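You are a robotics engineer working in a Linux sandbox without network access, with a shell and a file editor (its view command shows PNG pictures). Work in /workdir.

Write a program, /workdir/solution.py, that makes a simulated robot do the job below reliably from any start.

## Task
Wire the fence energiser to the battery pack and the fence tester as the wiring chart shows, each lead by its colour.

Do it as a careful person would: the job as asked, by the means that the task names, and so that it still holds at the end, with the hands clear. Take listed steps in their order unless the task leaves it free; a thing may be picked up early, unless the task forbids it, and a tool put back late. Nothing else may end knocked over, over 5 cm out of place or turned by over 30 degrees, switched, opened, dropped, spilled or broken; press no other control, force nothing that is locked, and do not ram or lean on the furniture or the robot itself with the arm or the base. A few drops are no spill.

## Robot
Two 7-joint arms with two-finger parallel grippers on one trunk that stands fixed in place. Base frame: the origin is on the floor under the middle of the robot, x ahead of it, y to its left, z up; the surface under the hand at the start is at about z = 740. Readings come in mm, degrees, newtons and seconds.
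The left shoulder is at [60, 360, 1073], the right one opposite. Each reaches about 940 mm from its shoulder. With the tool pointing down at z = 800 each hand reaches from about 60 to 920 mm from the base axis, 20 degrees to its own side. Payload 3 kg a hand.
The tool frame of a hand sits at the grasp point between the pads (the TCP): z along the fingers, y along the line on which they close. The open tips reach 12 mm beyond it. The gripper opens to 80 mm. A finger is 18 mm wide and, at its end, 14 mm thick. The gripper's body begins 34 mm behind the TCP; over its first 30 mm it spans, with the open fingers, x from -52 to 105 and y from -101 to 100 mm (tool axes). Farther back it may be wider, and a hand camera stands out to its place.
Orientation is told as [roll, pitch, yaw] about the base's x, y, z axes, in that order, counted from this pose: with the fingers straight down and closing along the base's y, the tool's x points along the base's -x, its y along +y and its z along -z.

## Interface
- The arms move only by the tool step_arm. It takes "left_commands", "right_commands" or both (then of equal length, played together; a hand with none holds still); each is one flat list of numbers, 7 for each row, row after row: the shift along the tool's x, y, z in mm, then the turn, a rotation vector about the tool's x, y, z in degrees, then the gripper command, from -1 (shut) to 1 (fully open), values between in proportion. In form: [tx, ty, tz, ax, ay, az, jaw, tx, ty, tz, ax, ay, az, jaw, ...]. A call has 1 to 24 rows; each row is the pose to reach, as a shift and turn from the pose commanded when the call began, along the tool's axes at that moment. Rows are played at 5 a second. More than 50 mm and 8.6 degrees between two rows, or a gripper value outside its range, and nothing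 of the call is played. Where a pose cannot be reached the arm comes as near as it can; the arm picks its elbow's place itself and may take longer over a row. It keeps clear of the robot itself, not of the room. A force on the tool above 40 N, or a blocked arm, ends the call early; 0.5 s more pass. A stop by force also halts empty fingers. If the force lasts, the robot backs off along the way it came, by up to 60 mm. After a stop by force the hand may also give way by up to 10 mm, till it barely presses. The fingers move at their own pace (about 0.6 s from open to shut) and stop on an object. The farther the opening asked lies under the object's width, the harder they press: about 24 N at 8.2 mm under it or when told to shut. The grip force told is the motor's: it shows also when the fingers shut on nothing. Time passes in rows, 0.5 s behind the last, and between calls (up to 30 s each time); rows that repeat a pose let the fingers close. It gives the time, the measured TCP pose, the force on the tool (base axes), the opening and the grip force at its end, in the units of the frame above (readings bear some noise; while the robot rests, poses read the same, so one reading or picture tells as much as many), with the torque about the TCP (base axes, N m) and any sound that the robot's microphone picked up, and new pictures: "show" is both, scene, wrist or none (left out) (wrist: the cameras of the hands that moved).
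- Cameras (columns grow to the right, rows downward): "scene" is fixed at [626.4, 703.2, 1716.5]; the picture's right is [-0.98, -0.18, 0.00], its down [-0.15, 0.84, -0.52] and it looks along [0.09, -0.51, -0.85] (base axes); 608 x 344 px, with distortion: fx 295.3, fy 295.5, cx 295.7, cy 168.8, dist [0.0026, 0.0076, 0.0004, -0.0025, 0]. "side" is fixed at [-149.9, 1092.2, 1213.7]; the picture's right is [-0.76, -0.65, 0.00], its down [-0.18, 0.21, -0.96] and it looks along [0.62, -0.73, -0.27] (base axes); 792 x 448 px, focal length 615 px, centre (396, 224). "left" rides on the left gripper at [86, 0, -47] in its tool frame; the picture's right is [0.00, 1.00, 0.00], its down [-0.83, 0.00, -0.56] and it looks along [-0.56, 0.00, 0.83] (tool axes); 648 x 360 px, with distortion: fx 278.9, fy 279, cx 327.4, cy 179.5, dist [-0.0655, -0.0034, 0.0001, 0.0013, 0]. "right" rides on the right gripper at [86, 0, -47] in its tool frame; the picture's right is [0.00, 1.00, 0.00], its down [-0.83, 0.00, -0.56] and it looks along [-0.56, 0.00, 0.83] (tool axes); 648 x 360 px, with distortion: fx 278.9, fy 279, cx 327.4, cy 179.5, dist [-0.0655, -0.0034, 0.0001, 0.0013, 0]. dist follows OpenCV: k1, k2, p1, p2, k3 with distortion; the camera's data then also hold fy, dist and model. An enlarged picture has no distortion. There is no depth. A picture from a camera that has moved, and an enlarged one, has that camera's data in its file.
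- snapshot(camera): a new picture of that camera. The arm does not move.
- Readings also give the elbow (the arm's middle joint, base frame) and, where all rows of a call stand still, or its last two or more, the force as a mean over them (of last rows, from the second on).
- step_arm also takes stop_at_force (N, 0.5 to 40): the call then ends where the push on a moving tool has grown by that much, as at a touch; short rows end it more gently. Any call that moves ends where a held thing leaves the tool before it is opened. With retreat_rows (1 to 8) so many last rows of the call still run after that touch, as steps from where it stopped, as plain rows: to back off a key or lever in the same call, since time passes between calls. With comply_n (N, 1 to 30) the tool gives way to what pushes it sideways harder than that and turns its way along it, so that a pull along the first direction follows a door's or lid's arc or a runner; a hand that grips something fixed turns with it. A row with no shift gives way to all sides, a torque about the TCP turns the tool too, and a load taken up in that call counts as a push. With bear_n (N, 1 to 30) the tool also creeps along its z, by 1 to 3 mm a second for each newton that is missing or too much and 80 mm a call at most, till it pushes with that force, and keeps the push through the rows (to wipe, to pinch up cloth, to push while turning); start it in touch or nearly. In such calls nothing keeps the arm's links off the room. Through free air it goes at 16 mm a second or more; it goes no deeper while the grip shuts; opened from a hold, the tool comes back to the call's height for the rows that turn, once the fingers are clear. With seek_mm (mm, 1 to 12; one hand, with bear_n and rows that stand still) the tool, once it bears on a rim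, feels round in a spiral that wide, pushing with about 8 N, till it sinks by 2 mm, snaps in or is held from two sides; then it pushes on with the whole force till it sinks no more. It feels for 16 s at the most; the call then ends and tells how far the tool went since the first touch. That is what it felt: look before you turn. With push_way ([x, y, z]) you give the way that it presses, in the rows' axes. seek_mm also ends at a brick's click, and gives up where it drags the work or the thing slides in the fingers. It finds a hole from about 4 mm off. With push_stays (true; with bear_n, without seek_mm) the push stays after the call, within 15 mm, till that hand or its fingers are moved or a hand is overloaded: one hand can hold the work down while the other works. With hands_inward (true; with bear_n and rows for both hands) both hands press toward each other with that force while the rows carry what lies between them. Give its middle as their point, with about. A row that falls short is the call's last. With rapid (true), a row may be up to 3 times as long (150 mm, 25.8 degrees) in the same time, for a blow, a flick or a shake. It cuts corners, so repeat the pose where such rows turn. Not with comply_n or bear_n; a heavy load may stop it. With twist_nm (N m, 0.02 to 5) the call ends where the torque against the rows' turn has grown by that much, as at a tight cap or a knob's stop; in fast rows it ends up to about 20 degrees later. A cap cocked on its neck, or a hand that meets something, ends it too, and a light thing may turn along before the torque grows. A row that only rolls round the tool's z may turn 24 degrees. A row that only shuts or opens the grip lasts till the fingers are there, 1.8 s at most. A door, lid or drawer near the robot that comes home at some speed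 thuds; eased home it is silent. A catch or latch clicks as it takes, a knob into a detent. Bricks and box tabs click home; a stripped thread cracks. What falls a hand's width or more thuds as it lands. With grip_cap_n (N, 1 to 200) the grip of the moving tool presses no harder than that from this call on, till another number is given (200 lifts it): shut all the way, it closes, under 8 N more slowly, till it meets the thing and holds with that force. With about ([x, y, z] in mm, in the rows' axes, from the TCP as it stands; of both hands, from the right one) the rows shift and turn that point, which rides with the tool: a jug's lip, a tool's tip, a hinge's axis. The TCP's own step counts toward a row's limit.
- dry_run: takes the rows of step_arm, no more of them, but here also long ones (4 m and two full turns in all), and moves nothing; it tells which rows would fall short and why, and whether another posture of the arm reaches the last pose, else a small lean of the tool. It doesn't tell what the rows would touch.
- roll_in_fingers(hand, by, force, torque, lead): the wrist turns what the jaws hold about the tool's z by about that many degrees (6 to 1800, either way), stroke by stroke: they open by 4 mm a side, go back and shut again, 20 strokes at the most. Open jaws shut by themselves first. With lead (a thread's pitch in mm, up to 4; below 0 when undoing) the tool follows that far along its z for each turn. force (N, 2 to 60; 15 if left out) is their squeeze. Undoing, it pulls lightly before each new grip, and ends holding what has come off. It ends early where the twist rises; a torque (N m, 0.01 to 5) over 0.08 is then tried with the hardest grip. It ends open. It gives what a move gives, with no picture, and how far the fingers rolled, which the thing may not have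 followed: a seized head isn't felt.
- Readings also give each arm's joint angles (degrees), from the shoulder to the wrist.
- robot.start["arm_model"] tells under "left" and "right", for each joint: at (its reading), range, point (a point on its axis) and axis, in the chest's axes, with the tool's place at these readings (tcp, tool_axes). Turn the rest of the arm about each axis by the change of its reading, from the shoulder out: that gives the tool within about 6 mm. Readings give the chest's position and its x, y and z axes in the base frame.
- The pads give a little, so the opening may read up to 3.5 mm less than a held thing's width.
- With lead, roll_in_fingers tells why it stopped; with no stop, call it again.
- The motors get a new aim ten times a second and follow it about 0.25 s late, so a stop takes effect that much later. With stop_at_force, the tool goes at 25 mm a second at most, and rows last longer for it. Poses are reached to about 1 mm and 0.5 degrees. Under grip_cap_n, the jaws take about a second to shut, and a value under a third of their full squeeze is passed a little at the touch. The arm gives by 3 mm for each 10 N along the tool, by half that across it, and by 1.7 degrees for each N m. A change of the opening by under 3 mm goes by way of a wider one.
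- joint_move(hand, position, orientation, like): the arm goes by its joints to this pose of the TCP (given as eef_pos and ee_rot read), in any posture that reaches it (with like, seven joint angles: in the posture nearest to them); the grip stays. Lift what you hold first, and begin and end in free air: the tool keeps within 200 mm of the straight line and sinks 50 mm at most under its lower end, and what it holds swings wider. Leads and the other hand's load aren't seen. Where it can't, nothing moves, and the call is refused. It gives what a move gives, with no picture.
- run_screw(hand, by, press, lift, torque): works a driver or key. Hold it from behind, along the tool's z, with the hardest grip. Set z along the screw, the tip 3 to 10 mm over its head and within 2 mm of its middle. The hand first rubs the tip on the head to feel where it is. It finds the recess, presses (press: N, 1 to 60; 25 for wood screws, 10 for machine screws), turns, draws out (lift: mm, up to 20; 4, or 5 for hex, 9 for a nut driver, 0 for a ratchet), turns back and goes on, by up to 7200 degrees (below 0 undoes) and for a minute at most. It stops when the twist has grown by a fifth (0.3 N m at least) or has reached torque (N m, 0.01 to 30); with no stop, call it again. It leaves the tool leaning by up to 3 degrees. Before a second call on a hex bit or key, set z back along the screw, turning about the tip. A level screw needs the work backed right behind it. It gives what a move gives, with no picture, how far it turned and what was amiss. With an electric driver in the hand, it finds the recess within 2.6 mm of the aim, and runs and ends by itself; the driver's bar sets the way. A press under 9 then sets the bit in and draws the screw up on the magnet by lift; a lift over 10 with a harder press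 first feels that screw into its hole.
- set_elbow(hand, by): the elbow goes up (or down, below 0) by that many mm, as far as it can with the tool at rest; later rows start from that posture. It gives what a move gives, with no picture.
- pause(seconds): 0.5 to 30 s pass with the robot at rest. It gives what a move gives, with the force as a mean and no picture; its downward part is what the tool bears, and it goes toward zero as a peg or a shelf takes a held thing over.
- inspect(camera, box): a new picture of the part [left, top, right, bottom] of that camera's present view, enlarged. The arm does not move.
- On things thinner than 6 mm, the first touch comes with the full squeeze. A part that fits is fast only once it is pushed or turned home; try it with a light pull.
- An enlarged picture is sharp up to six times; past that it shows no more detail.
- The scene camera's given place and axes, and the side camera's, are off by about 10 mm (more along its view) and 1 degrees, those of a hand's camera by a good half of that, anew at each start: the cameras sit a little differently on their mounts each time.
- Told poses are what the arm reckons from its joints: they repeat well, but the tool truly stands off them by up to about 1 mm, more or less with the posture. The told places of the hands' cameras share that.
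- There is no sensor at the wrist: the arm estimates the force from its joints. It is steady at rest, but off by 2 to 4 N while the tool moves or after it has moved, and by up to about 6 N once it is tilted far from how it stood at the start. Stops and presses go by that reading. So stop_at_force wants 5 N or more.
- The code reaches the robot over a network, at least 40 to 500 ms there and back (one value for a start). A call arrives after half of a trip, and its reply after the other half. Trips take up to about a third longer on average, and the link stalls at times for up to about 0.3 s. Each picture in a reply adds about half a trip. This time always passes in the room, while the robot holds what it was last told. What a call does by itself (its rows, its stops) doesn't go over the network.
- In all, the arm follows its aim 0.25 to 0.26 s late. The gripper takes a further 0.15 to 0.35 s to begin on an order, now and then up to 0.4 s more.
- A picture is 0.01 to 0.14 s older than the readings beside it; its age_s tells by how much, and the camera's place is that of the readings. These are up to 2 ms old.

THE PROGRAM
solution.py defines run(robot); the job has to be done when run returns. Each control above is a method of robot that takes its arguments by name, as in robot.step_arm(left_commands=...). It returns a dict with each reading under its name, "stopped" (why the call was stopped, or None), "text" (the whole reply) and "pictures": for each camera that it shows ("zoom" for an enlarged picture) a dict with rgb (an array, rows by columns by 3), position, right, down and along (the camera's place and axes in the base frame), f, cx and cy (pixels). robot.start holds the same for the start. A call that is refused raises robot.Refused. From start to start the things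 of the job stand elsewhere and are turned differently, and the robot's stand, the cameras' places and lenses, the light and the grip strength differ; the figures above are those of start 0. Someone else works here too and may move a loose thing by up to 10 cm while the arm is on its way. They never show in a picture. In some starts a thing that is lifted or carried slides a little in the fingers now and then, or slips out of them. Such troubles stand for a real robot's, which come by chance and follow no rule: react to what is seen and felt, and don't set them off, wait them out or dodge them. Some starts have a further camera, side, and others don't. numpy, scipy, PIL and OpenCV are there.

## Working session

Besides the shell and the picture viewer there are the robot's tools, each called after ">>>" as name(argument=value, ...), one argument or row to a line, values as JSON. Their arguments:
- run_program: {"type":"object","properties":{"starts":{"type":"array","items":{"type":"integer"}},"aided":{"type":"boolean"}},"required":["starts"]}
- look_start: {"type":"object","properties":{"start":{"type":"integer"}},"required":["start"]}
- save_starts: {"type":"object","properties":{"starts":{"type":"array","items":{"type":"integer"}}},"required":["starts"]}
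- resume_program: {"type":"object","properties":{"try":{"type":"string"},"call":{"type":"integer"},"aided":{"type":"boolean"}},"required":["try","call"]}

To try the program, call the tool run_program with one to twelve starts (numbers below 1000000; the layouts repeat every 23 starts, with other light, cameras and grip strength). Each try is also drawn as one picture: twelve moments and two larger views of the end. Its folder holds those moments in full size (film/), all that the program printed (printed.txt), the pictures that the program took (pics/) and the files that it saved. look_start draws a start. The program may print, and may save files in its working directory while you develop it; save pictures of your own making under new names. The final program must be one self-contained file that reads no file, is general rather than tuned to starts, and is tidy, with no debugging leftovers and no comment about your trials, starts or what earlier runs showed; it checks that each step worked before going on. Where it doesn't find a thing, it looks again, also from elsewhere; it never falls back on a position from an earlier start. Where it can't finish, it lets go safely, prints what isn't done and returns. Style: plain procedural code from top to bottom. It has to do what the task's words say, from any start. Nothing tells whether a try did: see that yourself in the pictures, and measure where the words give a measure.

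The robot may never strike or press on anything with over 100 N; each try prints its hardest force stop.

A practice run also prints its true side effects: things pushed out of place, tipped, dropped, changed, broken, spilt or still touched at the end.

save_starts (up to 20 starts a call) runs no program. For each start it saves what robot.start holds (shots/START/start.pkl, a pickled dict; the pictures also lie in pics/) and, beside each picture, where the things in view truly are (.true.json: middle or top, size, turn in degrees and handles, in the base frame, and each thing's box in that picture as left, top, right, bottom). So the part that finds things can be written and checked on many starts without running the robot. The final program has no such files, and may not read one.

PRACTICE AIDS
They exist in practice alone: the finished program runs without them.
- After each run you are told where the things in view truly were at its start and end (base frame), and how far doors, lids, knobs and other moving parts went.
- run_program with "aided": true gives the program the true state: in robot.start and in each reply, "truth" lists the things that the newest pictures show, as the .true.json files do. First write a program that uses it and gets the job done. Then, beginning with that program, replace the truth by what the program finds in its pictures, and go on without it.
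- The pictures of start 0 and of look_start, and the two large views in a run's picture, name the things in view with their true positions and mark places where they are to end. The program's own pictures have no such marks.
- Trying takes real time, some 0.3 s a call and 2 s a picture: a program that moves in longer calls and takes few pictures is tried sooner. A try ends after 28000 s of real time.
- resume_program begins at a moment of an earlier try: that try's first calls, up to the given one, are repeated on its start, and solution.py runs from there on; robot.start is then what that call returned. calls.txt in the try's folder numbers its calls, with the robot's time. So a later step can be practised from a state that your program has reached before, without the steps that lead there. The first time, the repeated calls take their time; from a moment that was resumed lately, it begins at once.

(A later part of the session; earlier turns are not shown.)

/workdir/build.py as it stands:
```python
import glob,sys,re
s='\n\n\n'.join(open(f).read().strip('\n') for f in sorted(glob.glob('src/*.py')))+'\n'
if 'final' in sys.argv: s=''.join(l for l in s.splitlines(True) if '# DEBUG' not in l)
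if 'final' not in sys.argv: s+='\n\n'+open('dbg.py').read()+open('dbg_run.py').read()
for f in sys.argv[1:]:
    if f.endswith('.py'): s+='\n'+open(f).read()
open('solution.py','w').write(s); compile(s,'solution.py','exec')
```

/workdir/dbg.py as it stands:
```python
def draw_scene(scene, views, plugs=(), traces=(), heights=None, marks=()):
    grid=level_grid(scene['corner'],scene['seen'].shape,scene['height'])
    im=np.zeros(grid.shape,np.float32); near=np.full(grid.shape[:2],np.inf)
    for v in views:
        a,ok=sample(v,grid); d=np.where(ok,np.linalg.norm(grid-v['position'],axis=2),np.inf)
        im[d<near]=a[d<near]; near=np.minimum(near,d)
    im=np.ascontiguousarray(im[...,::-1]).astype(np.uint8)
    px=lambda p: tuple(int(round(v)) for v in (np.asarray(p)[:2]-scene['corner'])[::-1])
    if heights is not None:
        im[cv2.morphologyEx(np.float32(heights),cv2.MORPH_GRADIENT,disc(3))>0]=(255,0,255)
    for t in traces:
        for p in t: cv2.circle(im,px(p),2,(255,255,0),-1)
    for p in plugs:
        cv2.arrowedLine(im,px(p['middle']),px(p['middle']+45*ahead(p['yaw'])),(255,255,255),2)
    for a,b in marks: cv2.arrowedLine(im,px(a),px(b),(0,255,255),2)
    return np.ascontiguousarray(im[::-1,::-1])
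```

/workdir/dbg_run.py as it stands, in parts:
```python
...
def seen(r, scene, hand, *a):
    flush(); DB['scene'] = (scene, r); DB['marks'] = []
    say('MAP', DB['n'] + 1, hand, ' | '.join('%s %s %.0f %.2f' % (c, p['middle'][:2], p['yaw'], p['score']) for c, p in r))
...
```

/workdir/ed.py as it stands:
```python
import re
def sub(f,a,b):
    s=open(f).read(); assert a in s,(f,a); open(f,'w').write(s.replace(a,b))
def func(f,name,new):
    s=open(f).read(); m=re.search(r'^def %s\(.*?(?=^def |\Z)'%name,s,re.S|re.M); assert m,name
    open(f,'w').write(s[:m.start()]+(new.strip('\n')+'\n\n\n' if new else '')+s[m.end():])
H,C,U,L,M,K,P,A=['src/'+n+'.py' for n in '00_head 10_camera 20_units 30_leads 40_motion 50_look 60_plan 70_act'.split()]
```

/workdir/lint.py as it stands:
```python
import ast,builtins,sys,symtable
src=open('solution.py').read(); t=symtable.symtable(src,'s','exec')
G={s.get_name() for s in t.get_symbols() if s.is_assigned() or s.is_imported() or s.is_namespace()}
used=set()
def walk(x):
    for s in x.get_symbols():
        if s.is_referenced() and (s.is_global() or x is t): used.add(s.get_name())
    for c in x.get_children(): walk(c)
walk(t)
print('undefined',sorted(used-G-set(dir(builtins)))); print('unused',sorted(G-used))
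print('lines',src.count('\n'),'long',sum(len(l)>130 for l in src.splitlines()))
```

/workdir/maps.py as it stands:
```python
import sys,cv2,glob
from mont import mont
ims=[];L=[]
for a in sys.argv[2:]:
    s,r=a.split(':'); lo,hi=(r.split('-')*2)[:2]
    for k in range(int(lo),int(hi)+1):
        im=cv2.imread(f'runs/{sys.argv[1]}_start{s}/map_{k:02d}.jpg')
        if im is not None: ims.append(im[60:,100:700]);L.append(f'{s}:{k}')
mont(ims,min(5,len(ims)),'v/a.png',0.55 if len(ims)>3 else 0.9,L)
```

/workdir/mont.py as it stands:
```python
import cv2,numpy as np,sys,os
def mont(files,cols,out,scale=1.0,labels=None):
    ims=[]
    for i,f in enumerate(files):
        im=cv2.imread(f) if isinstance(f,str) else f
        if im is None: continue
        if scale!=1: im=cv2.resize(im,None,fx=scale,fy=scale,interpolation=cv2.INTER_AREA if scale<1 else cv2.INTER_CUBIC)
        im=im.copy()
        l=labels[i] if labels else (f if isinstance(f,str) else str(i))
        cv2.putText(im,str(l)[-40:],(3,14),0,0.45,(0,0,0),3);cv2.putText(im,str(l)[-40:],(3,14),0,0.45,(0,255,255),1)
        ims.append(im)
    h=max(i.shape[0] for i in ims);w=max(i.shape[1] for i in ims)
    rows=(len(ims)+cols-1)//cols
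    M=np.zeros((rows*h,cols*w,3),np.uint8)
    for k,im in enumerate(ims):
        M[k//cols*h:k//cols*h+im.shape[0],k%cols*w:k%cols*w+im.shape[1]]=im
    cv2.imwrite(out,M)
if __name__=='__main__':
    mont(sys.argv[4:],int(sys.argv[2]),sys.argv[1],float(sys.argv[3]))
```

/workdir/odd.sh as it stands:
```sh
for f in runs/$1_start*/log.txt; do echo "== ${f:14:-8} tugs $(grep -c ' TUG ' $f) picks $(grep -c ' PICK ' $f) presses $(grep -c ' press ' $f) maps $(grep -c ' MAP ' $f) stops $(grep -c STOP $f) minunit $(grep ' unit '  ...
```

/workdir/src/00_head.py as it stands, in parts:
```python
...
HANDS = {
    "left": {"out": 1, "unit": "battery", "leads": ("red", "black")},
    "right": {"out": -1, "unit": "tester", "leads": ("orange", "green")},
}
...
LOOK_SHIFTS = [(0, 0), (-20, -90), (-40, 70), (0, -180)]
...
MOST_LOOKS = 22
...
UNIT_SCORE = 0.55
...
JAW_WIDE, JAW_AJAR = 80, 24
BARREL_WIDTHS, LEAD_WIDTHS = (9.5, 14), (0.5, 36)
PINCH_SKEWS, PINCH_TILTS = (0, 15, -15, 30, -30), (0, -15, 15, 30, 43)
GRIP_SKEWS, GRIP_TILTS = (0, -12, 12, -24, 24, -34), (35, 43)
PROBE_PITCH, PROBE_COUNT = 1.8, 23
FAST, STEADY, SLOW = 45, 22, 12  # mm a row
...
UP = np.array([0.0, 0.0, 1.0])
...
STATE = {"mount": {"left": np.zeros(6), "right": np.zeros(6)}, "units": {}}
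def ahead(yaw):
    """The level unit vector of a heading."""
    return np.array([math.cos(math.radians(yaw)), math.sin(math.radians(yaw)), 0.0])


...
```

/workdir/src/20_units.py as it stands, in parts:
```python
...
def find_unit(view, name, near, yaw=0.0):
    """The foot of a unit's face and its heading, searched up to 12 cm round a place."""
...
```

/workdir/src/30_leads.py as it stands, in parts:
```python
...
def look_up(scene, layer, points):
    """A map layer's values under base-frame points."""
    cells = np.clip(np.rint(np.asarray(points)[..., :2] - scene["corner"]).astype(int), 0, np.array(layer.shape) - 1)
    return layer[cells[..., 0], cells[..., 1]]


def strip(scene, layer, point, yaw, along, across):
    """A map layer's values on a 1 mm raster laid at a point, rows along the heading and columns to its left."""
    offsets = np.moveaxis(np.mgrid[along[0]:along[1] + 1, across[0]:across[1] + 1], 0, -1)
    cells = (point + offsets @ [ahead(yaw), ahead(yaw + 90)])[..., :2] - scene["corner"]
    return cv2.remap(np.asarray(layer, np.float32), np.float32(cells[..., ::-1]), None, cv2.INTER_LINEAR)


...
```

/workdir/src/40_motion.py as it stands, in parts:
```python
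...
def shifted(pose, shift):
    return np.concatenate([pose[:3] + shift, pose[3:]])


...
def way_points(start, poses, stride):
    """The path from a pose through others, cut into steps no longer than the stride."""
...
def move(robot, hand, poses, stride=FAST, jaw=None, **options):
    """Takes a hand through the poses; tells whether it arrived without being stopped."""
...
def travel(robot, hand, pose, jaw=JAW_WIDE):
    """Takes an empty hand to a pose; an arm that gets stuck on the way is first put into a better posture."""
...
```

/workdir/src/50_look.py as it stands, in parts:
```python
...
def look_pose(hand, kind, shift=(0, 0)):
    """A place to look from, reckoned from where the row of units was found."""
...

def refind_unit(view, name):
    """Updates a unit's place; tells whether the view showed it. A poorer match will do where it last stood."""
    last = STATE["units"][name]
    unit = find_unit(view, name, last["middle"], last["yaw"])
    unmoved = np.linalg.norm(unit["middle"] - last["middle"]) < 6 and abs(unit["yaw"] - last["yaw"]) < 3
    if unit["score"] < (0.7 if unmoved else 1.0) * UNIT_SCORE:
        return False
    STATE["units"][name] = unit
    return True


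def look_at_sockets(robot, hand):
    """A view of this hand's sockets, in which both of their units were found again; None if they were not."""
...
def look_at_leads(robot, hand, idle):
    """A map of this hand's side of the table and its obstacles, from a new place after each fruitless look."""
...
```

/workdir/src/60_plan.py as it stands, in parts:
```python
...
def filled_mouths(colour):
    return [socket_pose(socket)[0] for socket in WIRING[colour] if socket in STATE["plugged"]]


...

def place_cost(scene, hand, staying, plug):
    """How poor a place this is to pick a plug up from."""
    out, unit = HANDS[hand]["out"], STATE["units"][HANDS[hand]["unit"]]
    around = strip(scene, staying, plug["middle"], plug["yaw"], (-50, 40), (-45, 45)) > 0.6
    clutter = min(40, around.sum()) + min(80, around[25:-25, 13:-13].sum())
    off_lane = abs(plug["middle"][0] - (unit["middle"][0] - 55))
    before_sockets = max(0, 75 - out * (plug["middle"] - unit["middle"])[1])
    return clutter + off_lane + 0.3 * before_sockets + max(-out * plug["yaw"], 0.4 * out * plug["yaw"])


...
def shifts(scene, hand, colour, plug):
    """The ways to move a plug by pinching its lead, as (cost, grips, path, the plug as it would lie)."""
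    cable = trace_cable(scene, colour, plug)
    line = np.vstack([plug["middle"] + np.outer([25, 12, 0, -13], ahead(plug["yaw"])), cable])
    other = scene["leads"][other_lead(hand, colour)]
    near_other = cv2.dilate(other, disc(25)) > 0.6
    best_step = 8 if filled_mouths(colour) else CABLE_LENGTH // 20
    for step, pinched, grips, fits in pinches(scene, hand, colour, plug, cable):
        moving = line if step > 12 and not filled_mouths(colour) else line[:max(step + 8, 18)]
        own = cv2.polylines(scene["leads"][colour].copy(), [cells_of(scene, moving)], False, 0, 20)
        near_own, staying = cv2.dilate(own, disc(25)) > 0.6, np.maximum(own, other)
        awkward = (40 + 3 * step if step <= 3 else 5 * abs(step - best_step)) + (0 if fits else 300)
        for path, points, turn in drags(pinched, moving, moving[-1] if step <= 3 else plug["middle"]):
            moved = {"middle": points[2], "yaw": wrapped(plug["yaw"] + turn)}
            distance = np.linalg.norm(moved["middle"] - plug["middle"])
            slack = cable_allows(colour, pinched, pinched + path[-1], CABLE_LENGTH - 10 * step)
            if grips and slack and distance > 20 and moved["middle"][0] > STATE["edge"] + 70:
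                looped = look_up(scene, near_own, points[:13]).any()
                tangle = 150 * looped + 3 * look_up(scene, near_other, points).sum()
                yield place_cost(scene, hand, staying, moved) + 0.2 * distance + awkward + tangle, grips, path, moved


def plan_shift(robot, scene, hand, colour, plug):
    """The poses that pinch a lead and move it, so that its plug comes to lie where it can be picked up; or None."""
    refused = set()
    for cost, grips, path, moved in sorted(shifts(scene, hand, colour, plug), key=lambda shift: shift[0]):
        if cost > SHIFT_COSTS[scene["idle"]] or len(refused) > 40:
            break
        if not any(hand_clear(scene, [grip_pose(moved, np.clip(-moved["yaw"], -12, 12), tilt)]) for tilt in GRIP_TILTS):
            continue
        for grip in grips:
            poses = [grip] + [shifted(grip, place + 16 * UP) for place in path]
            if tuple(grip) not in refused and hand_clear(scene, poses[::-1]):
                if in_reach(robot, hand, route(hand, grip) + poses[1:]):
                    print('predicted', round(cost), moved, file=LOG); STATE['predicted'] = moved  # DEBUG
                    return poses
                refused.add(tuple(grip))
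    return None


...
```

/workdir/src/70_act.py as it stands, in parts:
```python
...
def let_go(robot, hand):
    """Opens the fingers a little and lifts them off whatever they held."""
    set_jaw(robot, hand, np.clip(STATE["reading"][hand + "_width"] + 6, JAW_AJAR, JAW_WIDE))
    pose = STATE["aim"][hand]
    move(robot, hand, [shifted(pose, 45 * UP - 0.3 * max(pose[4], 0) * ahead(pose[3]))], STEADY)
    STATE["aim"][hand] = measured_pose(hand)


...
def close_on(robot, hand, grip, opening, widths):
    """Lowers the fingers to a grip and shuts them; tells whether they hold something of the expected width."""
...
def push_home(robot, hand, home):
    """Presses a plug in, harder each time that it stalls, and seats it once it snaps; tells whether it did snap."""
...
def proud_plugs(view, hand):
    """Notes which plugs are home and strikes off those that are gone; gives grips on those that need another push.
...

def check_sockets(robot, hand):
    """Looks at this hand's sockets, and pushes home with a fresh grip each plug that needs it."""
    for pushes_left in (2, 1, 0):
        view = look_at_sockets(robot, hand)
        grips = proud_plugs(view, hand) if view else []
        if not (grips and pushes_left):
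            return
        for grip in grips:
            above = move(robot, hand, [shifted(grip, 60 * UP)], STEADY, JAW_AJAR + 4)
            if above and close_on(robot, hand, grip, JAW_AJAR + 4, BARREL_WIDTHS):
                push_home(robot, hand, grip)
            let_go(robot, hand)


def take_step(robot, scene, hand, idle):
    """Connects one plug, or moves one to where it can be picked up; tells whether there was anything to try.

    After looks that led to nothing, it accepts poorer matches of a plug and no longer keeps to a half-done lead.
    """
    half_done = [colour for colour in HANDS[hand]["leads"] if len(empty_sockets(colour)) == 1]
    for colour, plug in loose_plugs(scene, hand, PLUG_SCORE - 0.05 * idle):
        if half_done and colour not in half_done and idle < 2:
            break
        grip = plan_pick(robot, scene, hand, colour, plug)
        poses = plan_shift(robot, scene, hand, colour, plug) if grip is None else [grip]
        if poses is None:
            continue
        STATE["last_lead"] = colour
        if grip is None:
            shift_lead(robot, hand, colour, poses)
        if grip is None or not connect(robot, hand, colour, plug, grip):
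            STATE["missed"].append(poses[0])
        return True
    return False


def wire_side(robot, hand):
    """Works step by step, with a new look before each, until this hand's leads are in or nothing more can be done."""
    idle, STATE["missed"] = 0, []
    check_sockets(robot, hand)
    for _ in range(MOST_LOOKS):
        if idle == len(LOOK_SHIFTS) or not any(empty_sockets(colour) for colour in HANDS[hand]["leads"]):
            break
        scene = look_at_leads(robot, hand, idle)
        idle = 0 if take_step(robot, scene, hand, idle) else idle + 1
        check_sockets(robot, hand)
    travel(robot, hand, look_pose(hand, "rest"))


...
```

```bash
cd /workdir; bash odd.sh 017 130 | head -90; grep -vE "^      #| unit |  gap " runs/017_start283/log.txt | cut -c1-200 | head -70; python maps.py 017 283:1-15
```

```text
== 276 tugs 10 picks 8 presses 8 maps 18 stops 0 minunit 0.58
== 277 tugs 2 picks 8 presses 8 maps 10 stops 1 minunit 0.54
== 278 tugs 3 picks 8 presses 8 maps 11 stops 0 minunit 0.6
== 280 tugs 5 picks 8 presses 8 maps 13 stops 3 minunit 0.63
== 283 tugs 12 picks 6 presses 6 maps 44 stops 11 minunit 0.26
      #120 l [606.0, 219.9, 850.0] [-0.6, 55.3, 179.5] F [0.4, 0.7, 0.6] w 79.8 q [-19, 24, 33, 133, -149, 35, -30]  HEARD thud, t
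 441.2   TUGFAIL
 591.6   TUGFAIL
 733.1   TUGFAIL
 878.7   TUGFAIL
1460.2   TUGFAIL
1616.8   TUGFAIL
1764.1   TUGFAIL
Not done: the black lead is not home in the battery's MINUS socket.
Not done: the black lead is not home in the energiser's MINUS socket.
== 284 tugs 3 picks 8 presses 8 maps 11 stops 0 minunit 0.59
== 290 tugs 8 picks 8 presses 8 maps 16 stops 6 minunit 0.62
 149.5   SHORT left [644.6 275.7 816.   -1.1  51.    0. ] [644.8 276.3 816.4  -1.   41.6   0.2]
== 292 tugs 3 picks 8 presses 8 maps 11 stops 3 minunit 0.62
== 293 tugs 5 picks 8 presses 8 maps 13 stops 2 minunit 0.58
 547.5   SNAPFAIL 4.4
 553.3   GAP ('tester', 'EARTH') 6.8
== 294 tugs 2 picks 8 presses 8 maps 10 stops 1 minunit 0.61
== 296 tugs 4 picks 8 presses 8 maps 12 stops 2 minunit 0.62
 234.8   TUGFAIL
== 298 tugs 4 picks 8 presses 8 maps 12 stops 1 minunit 0.58
  28.8 calib left True [-7.   3.6 -5.9 -0.3  0.7 -0.4]
  46.7 calib right True [ 2.7  7.2 -0.8 -0.6 -0.2  0.2]
  46.7 bearings True [744.3 100.4 740. ] 555.9
  64.6   buried red 2.0
  64.6 MAP 1 left red [705.4 385.2] -11 0.71 | red [716.4 452. ] -11 0.72 | black [814.4 417.4] -4 0.83 | black [817.5 485.7] -4 0.80
  64.6 PICK red [698.5 386.5 755.9 -11.   35. ] skew 0.0
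  78.4   picked [699.1 386.6 755.9  -9.   35.    0. ]
  86.4   held [23.  0.]
  95.1   hole 8.0
  98.8   press -3.0
  98.8 PLUGGED ('energiser', 'PLUS')
 115.2   buried black 7.0
 115.2 MAP 2 left red [707.4 449.4] 38 0.80 | black [814.6 417.6] 3 0.75 | black [816.9 484.9] 0 0.77
 115.2 PICK red [701.9 445.1 755.9  14.   35. ] skew -24.0
 128.5   picked [702.1 444.6 755.9  14.   35.    0. ]
 135.0   held [26.5 -0.5]
 143.0   hole 8.0
 146.8   press -1.2
 146.8 PLUGGED ('battery', 'PLUS')
 163.6   buried black 33.0
 163.6 MAP 3 left black [745.3 384.6] 40 0.83 | black [723.7 446.9] 37 0.83
predicted 15 {'middle': array([687.7, 385.8, 745.5]), 'yaw': 2.86067324355497}
 163.6 TUG black [575.5 304.5 752.7 112.3   0. ] -> [503.9 424.5 768.7 112.3   0. ]
 207.9 MAP 4 left black [662.9 283.4] -24 0.80 | black [685.5 443.2] -4 0.70
predicted 61 {'middle': array([683.9, 363.4, 745.5]), 'yaw': 5.896165475625821}
 207.9 TUG black [662.9 283.4 758.9 -24.   30. ] -> [683.9 363.4 774.9 -24.   30. ]
 266.9   buried black 24.0
 266.9 MAP 5 left black [718.1 442.4] 76 0.76 | black [691.5 441.9] 68 0.63
predicted 186 {'middle': array([661.3, 421.4, 745.5]), 'yaw': -5.2600678693544864}
 266.9 TUG black [677.9 262.9 755.6  21.   43. ] -> [485.9 382.9 771.6  21.   43. ]
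 330.2 MAP 6 left 
 363.3 MAP 7 left 
 396.8 MAP 8 left black [735.1 347.5] 48 0.56
 432.1 MAP 9 left black [828.4 396.3] 7 0.54 | black [771.2 443.5] -36 0.51
predicted 190 {'middle': array([679.2, 472.8, 745.5]), 'yaw': -57.32527055532174}
 432.1 TUG black [713.  397.1 755.6 -21.4  30. ] -> [629.9 577.1 771.6 -21.4  30. ]
 441.2   TUGFAIL
 476.2 MAP 10 left 
 511.1 MAP 11 left 
 546.2 MAP 12 left black [719.6 282.1] -59 0.51 | black [734.7 347.2] 48 0.54
 582.5 MAP 13 left black [828.3 395.7] 8 0.54 | black [771.3 443.7] -36 0.51
predicted 186 {'middle': array([628.3, 422.5, 745.5]), 'yaw': -12.555688737872515}
 582.5 TUG black [677.3 392.7 755.6  -0.1  30. ] -> [485.9 472.7 771.6  -0.1  30. ]
 591.6   TUGFAIL
 625.4 MAP 14 left 
 658.6 MAP 15 left 
 691.8 MAP 16 left black [719.9 281.6] -58 0.51 | black [734.2 346.4] 48 0.56
 724.1 MAP 17 left black [828.2 395.6] 7 0.54 | black [771.1 443.7] -37 0.49
predicted 472 {'middle': array([690. , 402.9, 745.5]), 'yaw': 10.173691357322525}
 724.1 TUG black [696.5 407.3 755.6  -6.5  43. ] -> [557.9 407.3 771.6  -6.5  43. ]
 733.1   TUGFAIL
 766.6 MAP 18 left 
 799.1 MAP 19 left 
 832.1 MAP 20 left black [719.7 283. ] -58 0.51 | black [731.7 344.1] 50 0.53
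 869.1 MAP 21 left black [827.6 396.5] 7 0.54 | black [770.3 444.1] -36 0.52
predicted 379 {'middle': array([684.2, 571.8, 745.5]), 'yaw': 9.139697447226666}
 869.1 TUG black [739.7 464.8 755.6 -11.6  30. ] -> [647.9 564.8 771.6 -11.6  30. ]
 878.7   TUGFAIL
 914.9 MAP 22 left 
 963.6 MAP 23 right green [ 775.6 -175. ] -8 0.83 | green [ 766.4 -242.2] -8 0.84 | orange [ 913.3 -287.5] 12 0.67 | orange [ 931.6 -350.8] 15 0.69
predicted 28 {'middle': array([ 678.8, -187.2,  745.5]), 'yaw': 0.1748139883246722}
 963.6 TUG green [ 579.7 -182.1  752.7  -96.3    0. ] -> [ 485.9 -222.1  768.7  -96.3    0. ]
1007.8 MAP 24 right green [ 680.  -172.6] 6 0.83 | green [ 670.7 -248.7] 6 0.84 | orange [ 912.1 -286.5] 13 0.70 | orange [ 932.1 -349.7] 17 0.67
1007.8 PICK green [ 673.1 -173.3  755.9    6.    35. ] skew 0.0
1021.9   picked [ 672.6 -173.5  755.9    6.    35.     0. ]
1028.7   held [24.  -0.5]
1046.1   hole 9.3
1054.5   press -1.5
1054.5 PLUGGED ('energiser', 'EARTH')
1071.5 MAP 25 right green [ 656.9 -212.2] -64 0.75 | orange [ 913.3 -286.6] 12 0.74 | orange [ 932.3 -349.9] 17 0.69
```

View /workdir/v/a.png

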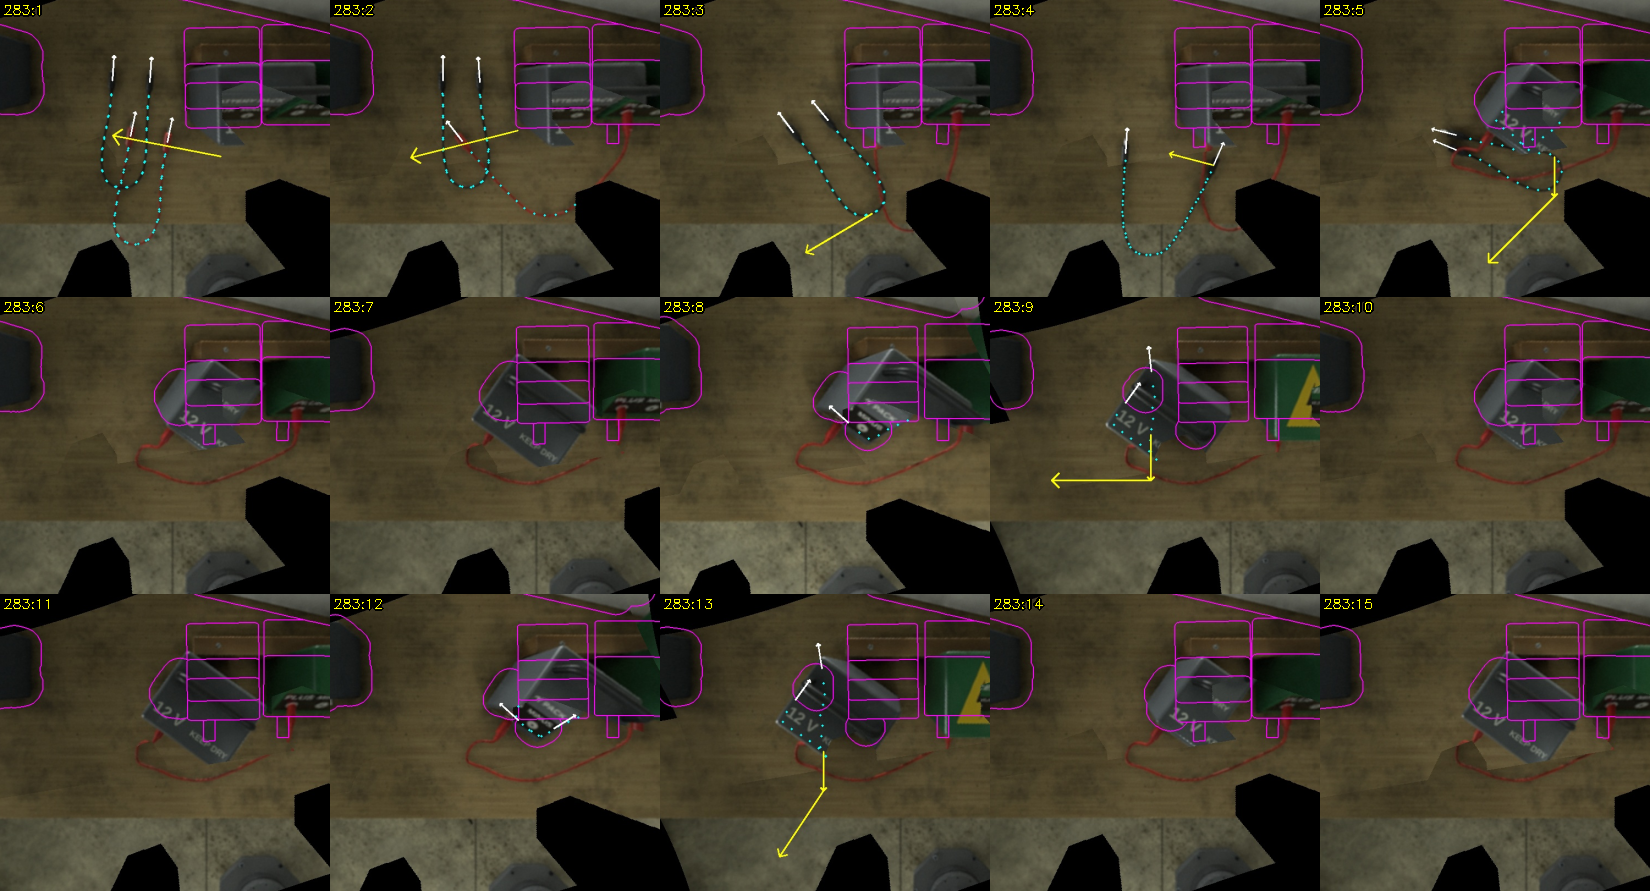

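```bash
cd /workdir && awk '/ MAP 3 /{f=1} / MAP 6 /{f=0} f' runs/017_start283/log.txt | cut -c1-190 | sed 's/ q \[[^]]*\]//' | head -100
```

```text
 163.6 MAP 3 left black [745.3 384.6] 40 0.83 | black [723.7 446.9] 37 0.83
predicted 15 {'middle': array([687.7, 385.8, 745.5]), 'yaw': 2.86067324355497}
 163.6 TUG black [575.5 304.5 752.7 112.3   0. ] -> [503.9 424.5 768.7 112.3   0. ]
      #71 l [575.1, 304.7, 890.3] [0.1, 0.2, -67.6] F [-1.0, -0.4, 0.2] w 35.6   
      #72 l [575.5, 304.8, 797.9] [0.1, 0.2, -67.7] F [-0.4, 0.7, 0.2] w 35.6   
      #74 l [576.9, 305.1, 752.5] [0.1, 0.2, -67.7] F [-2.6, 0.8, 1.0] w 23.7   
      #75 l [576.9, 305.2, 752.4] [0.1, 0.2, -67.7] F [-2.1, 0.0, -1.3] w 2.3   
      #76 l [503.5, 424.7, 769.0] [0.1, 0.2, -67.7] F [-1.9, 1.7, -0.6] w 2.3   
      #77 l [503.5, 424.6, 757.8] [0.1, 0.2, -67.7] F [-1.3, -0.5, -0.8] w 2.3   
      #78 l [503.5, 424.5, 757.8] [0.1, 0.2, -67.7] F [-1.7, -0.7, -0.1] w 24.4   
      #79 l [503.9, 424.0, 802.9] [0.1, 0.2, -67.7] F [-0.8, 0.6, 1.0] w 24.4   
      #80 l [606.8, 220.7, 850.7] [0.0, 55.0, -179.8] F [-0.2, -1.6, 1.1] w 79.6   
 197.5   unit energiser [745.8 101. ] -0.4 0.83
 197.5   unit battery [740.7 283.9] 0.7 0.73
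 197.5   gap ('battery', 'PLUS') 0.8
 197.5   gap ('energiser', 'PLUS') 0.7
      #82 l [594.7, 391.6, 990.7] [0.3, 35.0, -159.7] F [-0.3, -0.9, 0.1] w 79.6   
      #84 l [594.1, 390.1, 990.2] [0.3, 35.0, -159.8] F [-0.4, -1.0, 0.3] w 79.6   
      #85 l [784.2, 420.4, 954.4] [0.0, 32.0, -160.0] F [-0.7, 0.7, -1.5] w 79.6   
 207.9 MAP 4 left black [662.9 283.4] -24 0.80 | black [685.5 443.2] -4 0.70
predicted 61 {'middle': array([683.9, 363.4, 745.5]), 'yaw': 5.896165475625821}
 207.9 TUG black [662.9 283.4 758.9 -24.   30. ] -> [683.9 363.4 774.9 -24.   30. ]
      #88 l [662.4, 283.7, 889.8] [0.1, 29.9, 155.9] F [-0.8, -0.8, 0.0] w 36.1   
      #89 l [662.8, 283.7, 803.7] [0.1, 29.9, 155.9] F [-0.3, 1.1, -1.8] w 36.1   
      #91 l [663.9, 283.9, 760.7] [-0.1, 30.1, 155.8] F [0.0, -0.2, 0.9] w 28.1   
      #92 l [662.6, 283.9, 759.3] [-0.1, 30.1, 155.7] F [-1.2, 0.0, 1.1] w 11.0   
      #93 l [683.8, 362.3, 774.2] [-0.1, 30.1, 155.7] F [-1.6, -2.0, -0.2] w 11.0   
      #94 l [683.2, 362.8, 764.2] [-0.2, 30.1, 155.7] F [0.6, -4.1, -0.2] w 11.0   
      #95 l [683.5, 362.4, 763.7] [-0.2, 30.1, 155.5] F [-0.9, -3.4, 0.4] w 23.7   
      #96 l [674.9, 365.6, 806.9] [0.1, 29.9, 156.0] F [0.5, -2.2, -1.8] w 23.7   
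      #97 l [607.0, 221.7, 851.3] [0.2, 55.1, 180.0] F [-0.5, 0.2, -0.5] w 80.0   
 235.6   unit energiser [746.2 101.1] -0.4 0.82
 235.6   unit battery [884.5 406.1] -5.9 0.4
      #99 l [587.5, 131.8, 851.1] [0.0, 55.1, 180.0] F [1.2, 1.7, -0.1] w 80.0   
 241.6   unit energiser [745.8 101.2] -0.4 0.84
 241.6   unit battery [880.1 433.3] -10.6 0.4
      #101 l [566.6, 291.8, 851.5] [0.0, 55.0, 179.9] F [-0.9, 1.6, 0.6] w 80.0   
 247.8   unit energiser [745.8 101.4] -0.4 0.8
 247.8   unit battery [838.5 365.5] -1.1 0.39
      #103 l [607.1, 41.6, 851.2] [0.0, 55.1, 180.0] F [-1.0, 1.3, -0.9] w 80.0   
 254.4   unit energiser [746.2 101. ] -0.4 0.83
 254.4   unit battery [807.3 282. ] -19.2 0.28
      #105 l [594.4, 392.3, 991.7] [0.0, 35.2, -159.9] F [1.1, -0.2, 0.4] w 80.0   
      #107 l [594.5, 390.9, 989.6] [-0.1, 34.9, -160.2] F [-0.2, 1.2, -0.7] w 80.0   
      #108 l [784.6, 420.1, 955.3] [-0.1, 31.9, -160.0] F [-0.2, 0.4, -0.2] w 80.0   
 266.9   buried black 24.0
 266.9 MAP 5 left black [718.1 442.4] 76 0.76 | black [691.5 441.9] 68 0.63
predicted 186 {'middle': array([661.3, 421.4, 745.5]), 'yaw': -5.2600678693544864}
 266.9 TUG black [677.9 262.9 755.6  21.   43. ] -> [485.9 382.9 771.6  21.   43. ]
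      #111 l [677.9, 262.9, 890.2] [0.2, 42.8, -158.7] F [-1.2, 1.0, 1.4] w 36.1   
      #112 l [677.7, 262.9, 800.8] [0.2, 42.8, -158.7] F [-0.3, 0.5, -0.7] w 36.1   
      #114 l [674.7, 271.4, 755.6] [0.2, 42.8, -158.7] F [-1.8, 1.2, 0.3] w 30.1   
      #115 l [674.7, 271.5, 755.6] [0.2, 42.8, -158.7] F [-1.7, 1.0, -0.3] w 1.6   
      #116 l [485.7, 382.4, 771.3] [0.2, 42.7, -158.7] F [0.3, 0.4, 0.4] w 0.9   
      #117 l [486.2, 382.5, 760.6] [0.2, 42.8, -158.7] F [-1.1, 1.6, 0.1] w 0.9   
      #118 l [486.2, 382.5, 760.6] [0.2, 42.8, -158.7] F [-0.4, 1.3, 0.1] w 23.9   
      #119 l [473.9, 378.1, 805.5] [0.2, 42.8, -158.7] F [0.3, 1.3, -0.4] w 23.9   
      #120 l [606.0, 219.9, 850.0] [-0.6, 55.3, 179.5] F [0.4, 0.7, 0.6] w 79.8  HEARD thud, thud 
 301.2   unit energiser [745.8 101.1] -0.4 0.83
 301.2   unit battery [883.5 409.2] -6.3 0.4
      #122 l [585.8, 130.0, 849.2] [-0.6, 55.2, 179.5] F [-1.1, -0.3, -0.9] w 79.8   
 306.8   unit energiser [745.8 100.9] -0.4 0.84
 306.8   unit battery [877.  421.6] -10.6 0.39
      #124 l [565.9, 290.0, 850.2] [-0.6, 55.2, 179.5] F [0.6, 1.5, 1.6] w 79.8   
 312.7   unit energiser [745.8 101.1] -0.4 0.8
 312.7   unit battery [838.3 368.4] -1.1 0.39
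      #126 l [604.8, 39.8, 849.4] [-0.5, 55.2, 179.5] F [-0.7, 1.1, 1.7] w 79.8   
 319.8   unit energiser [746.2 101.1] -0.4 0.83
 319.8   unit battery [875.8 153.3] 1.3 0.3
      #128 l [593.5, 389.9, 990.3] [0.0, 35.1, -160.1] F [-0.9, -0.5, -0.4] w 79.8   
      #130 l [594.5, 390.2, 990.2] [0.0, 35.1, -160.1] F [-1.1, -0.7, 0.6] w 79.8   
      #131 l [783.8, 420.1, 954.8] [-0.1, 32.1, -160.0] F [1.1, 1.2, 1.5] w 79.8   
```

```bash
cd /workdir && grep -B9 TUGFAIL runs/017_start296/log.txt | cut -c1-230 | sed 's/ q \[[^]]*\]//'; python - <<'EOF'
import glob,re
import numpy as np
R=[]
for f in sorted(glob.glob('runs/01[3-7]_start*/log.txt')):
    n={};last=None;edge=556;col=None
    for l in open(f):
        if ' MAP ' in l: last=l
        m=re.search(r' PICK (\w+)',l)
        if m: col=m[1]
        if 'PLUGGED' in l: n[col]=n.get(col,0)+1
        m=re.search(r' TUG (\w+) \[(.*?)\] -> \[(.*?)\]',l)
        if m and not n.get(m[1]):
            a,b=np.array(m[2].split(),float),np.array(m[3].split(),float)
            P=[(float(p[1]),float(p[3])) for p in re.finditer(m[1]+r' \[ *([\d.]+) +(-?[\d.]+) *\] (-?\d+)',last)]
            R.append((round(P[0][0]+b[0]-a[0]-edge),round(min(p[0] for p in P)+b[0]-a[0]-edge),round(b[0]-edge),[p[1] for p in P],f[5:-8],last.split()[2],a[3:].tolist()))
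print(len(R))
for r in sorted(R)[:22]: print(r)
EOF
```

```text
      #85 l [785.5, 417.9, 954.9] [-0.2, 32.1, -160.1] F [-0.6, 1.1, 3.4] w 80.1   
 217.8 MAP 4 left black [857.8 486.1] -21 0.85 | black [882.7 548.9] -21 0.78
predicted 41 {'middle': array([695.1, 545.7, 745.5]), 'yaw': -1.9802863916552838}
 217.8 TUG black [692.5 589.5 752.7  63.    0. ] -> [505.1 589.5 768.7  63.    0. ]
      #88 l [692.5, 589.7, 890.1] [-0.1, 0.0, -117.0] F [1.1, 0.7, 1.9] w 35.6   
      #89 l [692.6, 589.9, 797.6] [-0.1, 0.1, -117.0] F [2.8, 1.3, 3.9] w 35.6   
      #91 l [690.4, 591.3, 765.0] [-0.1, 0.3, -116.9] F [-0.7, 0.8, 2.8] w 23.8 STOP stopped in row 2 (left hand): the force on the tool changed by as much as was asked; the commanded pose now li
      #92 l [691.0, 590.5, 764.9] [0.0, 0.3, -116.9] F [0.1, 1.2, 2.6] w 29.7   
      #93 l [690.3, 590.2, 809.7] [-0.1, 0.2, -117.0] F [0.6, 0.5, 2.0] w 29.7   
 234.8   TUGFAIL
148
(-30, -56, -70, [76.0, 68.0], '017_start283', '5', [21.0, 43.0])
(-6, -6, -70, [-79.0, -37.0], '015_start231', '5', [46.6, 0.0])
(35, 35, -70, [63.0, 66.0], '017_start276', '7', [-59.6, 0.0])
(47, 47, -70, [55.0, 61.0], '015_start230', '7', [-61.8, 0.0])
(73, 73, -71, [-32.0, -33.0], '014_start226', '3', [54.5, 0.0])
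(73, 73, -70, [-32.0, -31.0], '013_start134', '3', [52.0, 0.0])
(76, 76, -71, [-40.0, -38.0], '014_start228', '4', [43.8, 43.0])
(76, 76, -70, [-40.0, -38.0], '013_start136', '4', [42.0, 43.0])
(76, 76, -51, [-19.0, -16.0], '014_start211', '5', [13.8, 0.0])
(78, 78, -53, [-40.0, -37.0], '014_start228', '6', [14.0, 43.0])
(81, 24, -70, [8.0, -36.0], '017_start283', '13', [-0.1, 30.0])
(83, 75, -69, [37.0, -59.0], '016_start256', '12', [-82.1, 0.0])
(89, 89, -52, [-32.0, -34.0], '017_start277', '4', [54.4, 0.0])
(91, 56, -68, [46.0, 44.0], '014_start221', '8', [51.0, 0.0])
(91, 91, -70, [-13.0, -13.0], '017_start280', '5', [53.2, 0.0])
(91, 91, 2, [68.0, 24.0], '016_start270', '9', [-143.4, 0.0])
(93, 93, -70, [19.0, 24.0], '017_start278', '9', [-62.1, 0.0])
(93, 93, -69, [19.0, 25.0], '013_start117', '8', [-60.9, 0.0])
(94, 94, 20, [65.0, 26.0], '017_start293', '7', [-142.2, 0.0])
(95, 95, 39, [-35.0, -35.0], '013_start132', '12', [-54.9, 15.0])
(98, 98, -70, [-16.0, -14.0], '017_start290', '1', [133.9, 0.0])
(99, 89, 39, [-52.0, -35.0], '013_start132', '10', [-39.4, 30.0])
```

```bash
cd /workdir && cat > e10.py <<'EOF'
from ed import *
func(P, "place_cost", '''def stays_on_table(colour, plug, moved, shift):
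    """Whether a plug stays well on the table; on a wholly loose lead, even if it does not swing round as reckoned."""
    unswung = plug["middle"][0] + shift[0]
    return moved["middle"][0] > STATE["edge"] + 70 and (bool(filled_mouths(colour)) or unswung > STATE["edge"] + 60)


def crosses_wiring(pinched, path):
    """Whether fingers that follow this path just above the table would sweep a cable that hangs from a socket."""
    places = pinched + np.array(way_points(path[0], path[1:], 15))
    for mouth, yaw in map(socket_pose, STATE["plugged"]):
        if np.any(((mouth - places) @ ahead(yaw) < 160) & (np.abs((mouth - places) @ ahead(yaw + 90)) < 25)):
            return True
    return False


def place_cost(scene, hand, staying, plug):
    """How poor a place this is to pick a plug up from."""
    out, unit = HANDS[hand]["out"], STATE["units"][HANDS[hand]["unit"]]
    around = strip(scene, staying, plug["middle"], plug["yaw"], (-50, 40), (-45, 45)) > 0.6
    clutter = min(40, around.sum()) + min(80, around[25:-25, 13:-13].sum())
    off_lane = abs(plug["middle"][0] - (unit["middle"][0] - 55))
    before_sockets = max(0, 75 - out * (plug["middle"] - unit["middle"])[1])
    return clutter + off_lane + 0.3 * before_sockets + max(-out * plug["yaw"], 0.4 * out * plug["yaw"])
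''')
sub(P, '''            if grips and slack and distance > 20 and moved["middle"][0] > STATE["edge"] + 70:
                looped = look_up(scene, near_own, points[:13]).any()
                tangle = 150 * looped + 3 * look_up(scene, near_other, points).sum()
                yield place_cost(scene, hand, staying, moved) + 0.2 * distance + awkward + tangle, grips, path, moved
''', '''            if grips and slack and distance > 20 and stays_on_table(colour, plug, moved, path[-1]):
                looped, crossing = look_up(scene, near_own, points[:13]).any(), crosses_wiring(pinched, path)
                tangle = 150 * looped + 50 * crossing + 3 * look_up(scene, near_other, points).sum()
                cost = place_cost(scene, hand, staying, moved) + 0.2 * distance + awkward + tangle
                yield cost, grips, path + (HIGH_LIFT if crossing else LOW_LIFT) * UP, moved
''')
sub(P, "[shifted(grip, place + 16 * UP) for place in path]", "[shifted(grip, place) for place in path]")
sub(H, "GRIP_SKEWS, GRIP_TILTS", "LOW_LIFT, HIGH_LIFT = 16, 58  # a pinched lead is raised so far, to pass over what lies or over what hangs\nGRIP_SKEWS, GRIP_TILTS")
func(K, "refind_unit", '''def refind_unit(view, name):
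    """Updates a unit's place; tells whether the view showed it. A poorer match will do where it last stood."""
    last = STATE["units"][name]
    for turn in (0, -36, 36):
        unit = find_unit(view, name, last["middle"], last["yaw"] + turn)
        unmoved = np.linalg.norm(unit["middle"] - last["middle"]) < 6 and abs(unit["yaw"] - last["yaw"]) < 3
        if unit["score"] > (0.7 if unmoved else 1.0) * UNIT_SCORE:
            STATE["units"][name] = unit
            return True
    return False
''')
func(A, "check_sockets", '''def check_sockets(robot, hand):
    """Looks at this hand's sockets and pushes home each plug that needs it; tells whether they could be seen."""
    for pushes_left in (2, 1, 0):
        view = look_at_sockets(robot, hand)
        grips = proud_plugs(view, hand) if view else []
        if not (grips and pushes_left):
            break
        for grip in grips:
            above = move(robot, hand, [shifted(grip, 60 * UP)], STEADY, JAW_AJAR + 4)
            if above and close_on(robot, hand, grip, JAW_AJAR + 4, BARREL_WIDTHS):
                push_home(robot, hand, grip)
            let_go(robot, hand)
    return view is not None
''')
func(A, "wire_side", '''def wire_side(robot, hand):
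    """Works step by step, with a new look before each, until this hand's leads are in or nothing more can be done."""
    idle, looks, STATE["missed"] = 0, 0, []
    while check_sockets(robot, hand) and any(map(empty_sockets, HANDS[hand]["leads"])):
        if idle == len(LOOK_SHIFTS) or looks == MOST_LOOKS:
            break
        scene = look_at_leads(robot, hand, idle)
        idle = 0 if take_step(robot, scene, hand) else idle + 1
        looks += 1
    travel(robot, hand, look_pose(hand, "rest"))
''')
sub(A, "def take_step(robot, scene, hand, idle):", "def take_step(robot, scene, hand):")
sub(A, "PLUG_SCORE - 0.05 * idle", 'PLUG_SCORE - 0.035 * scene["idle"]')
sub(A, "half_done and idle < 2", 'half_done and scene["idle"] < 2')
EOF
python e10.py && python build.py final && python lint.py && python build.py && python maps.py 017 290:1-10 276:1-10
```

```text
undefined []
unused ['run']
lines 1177 long 0
```

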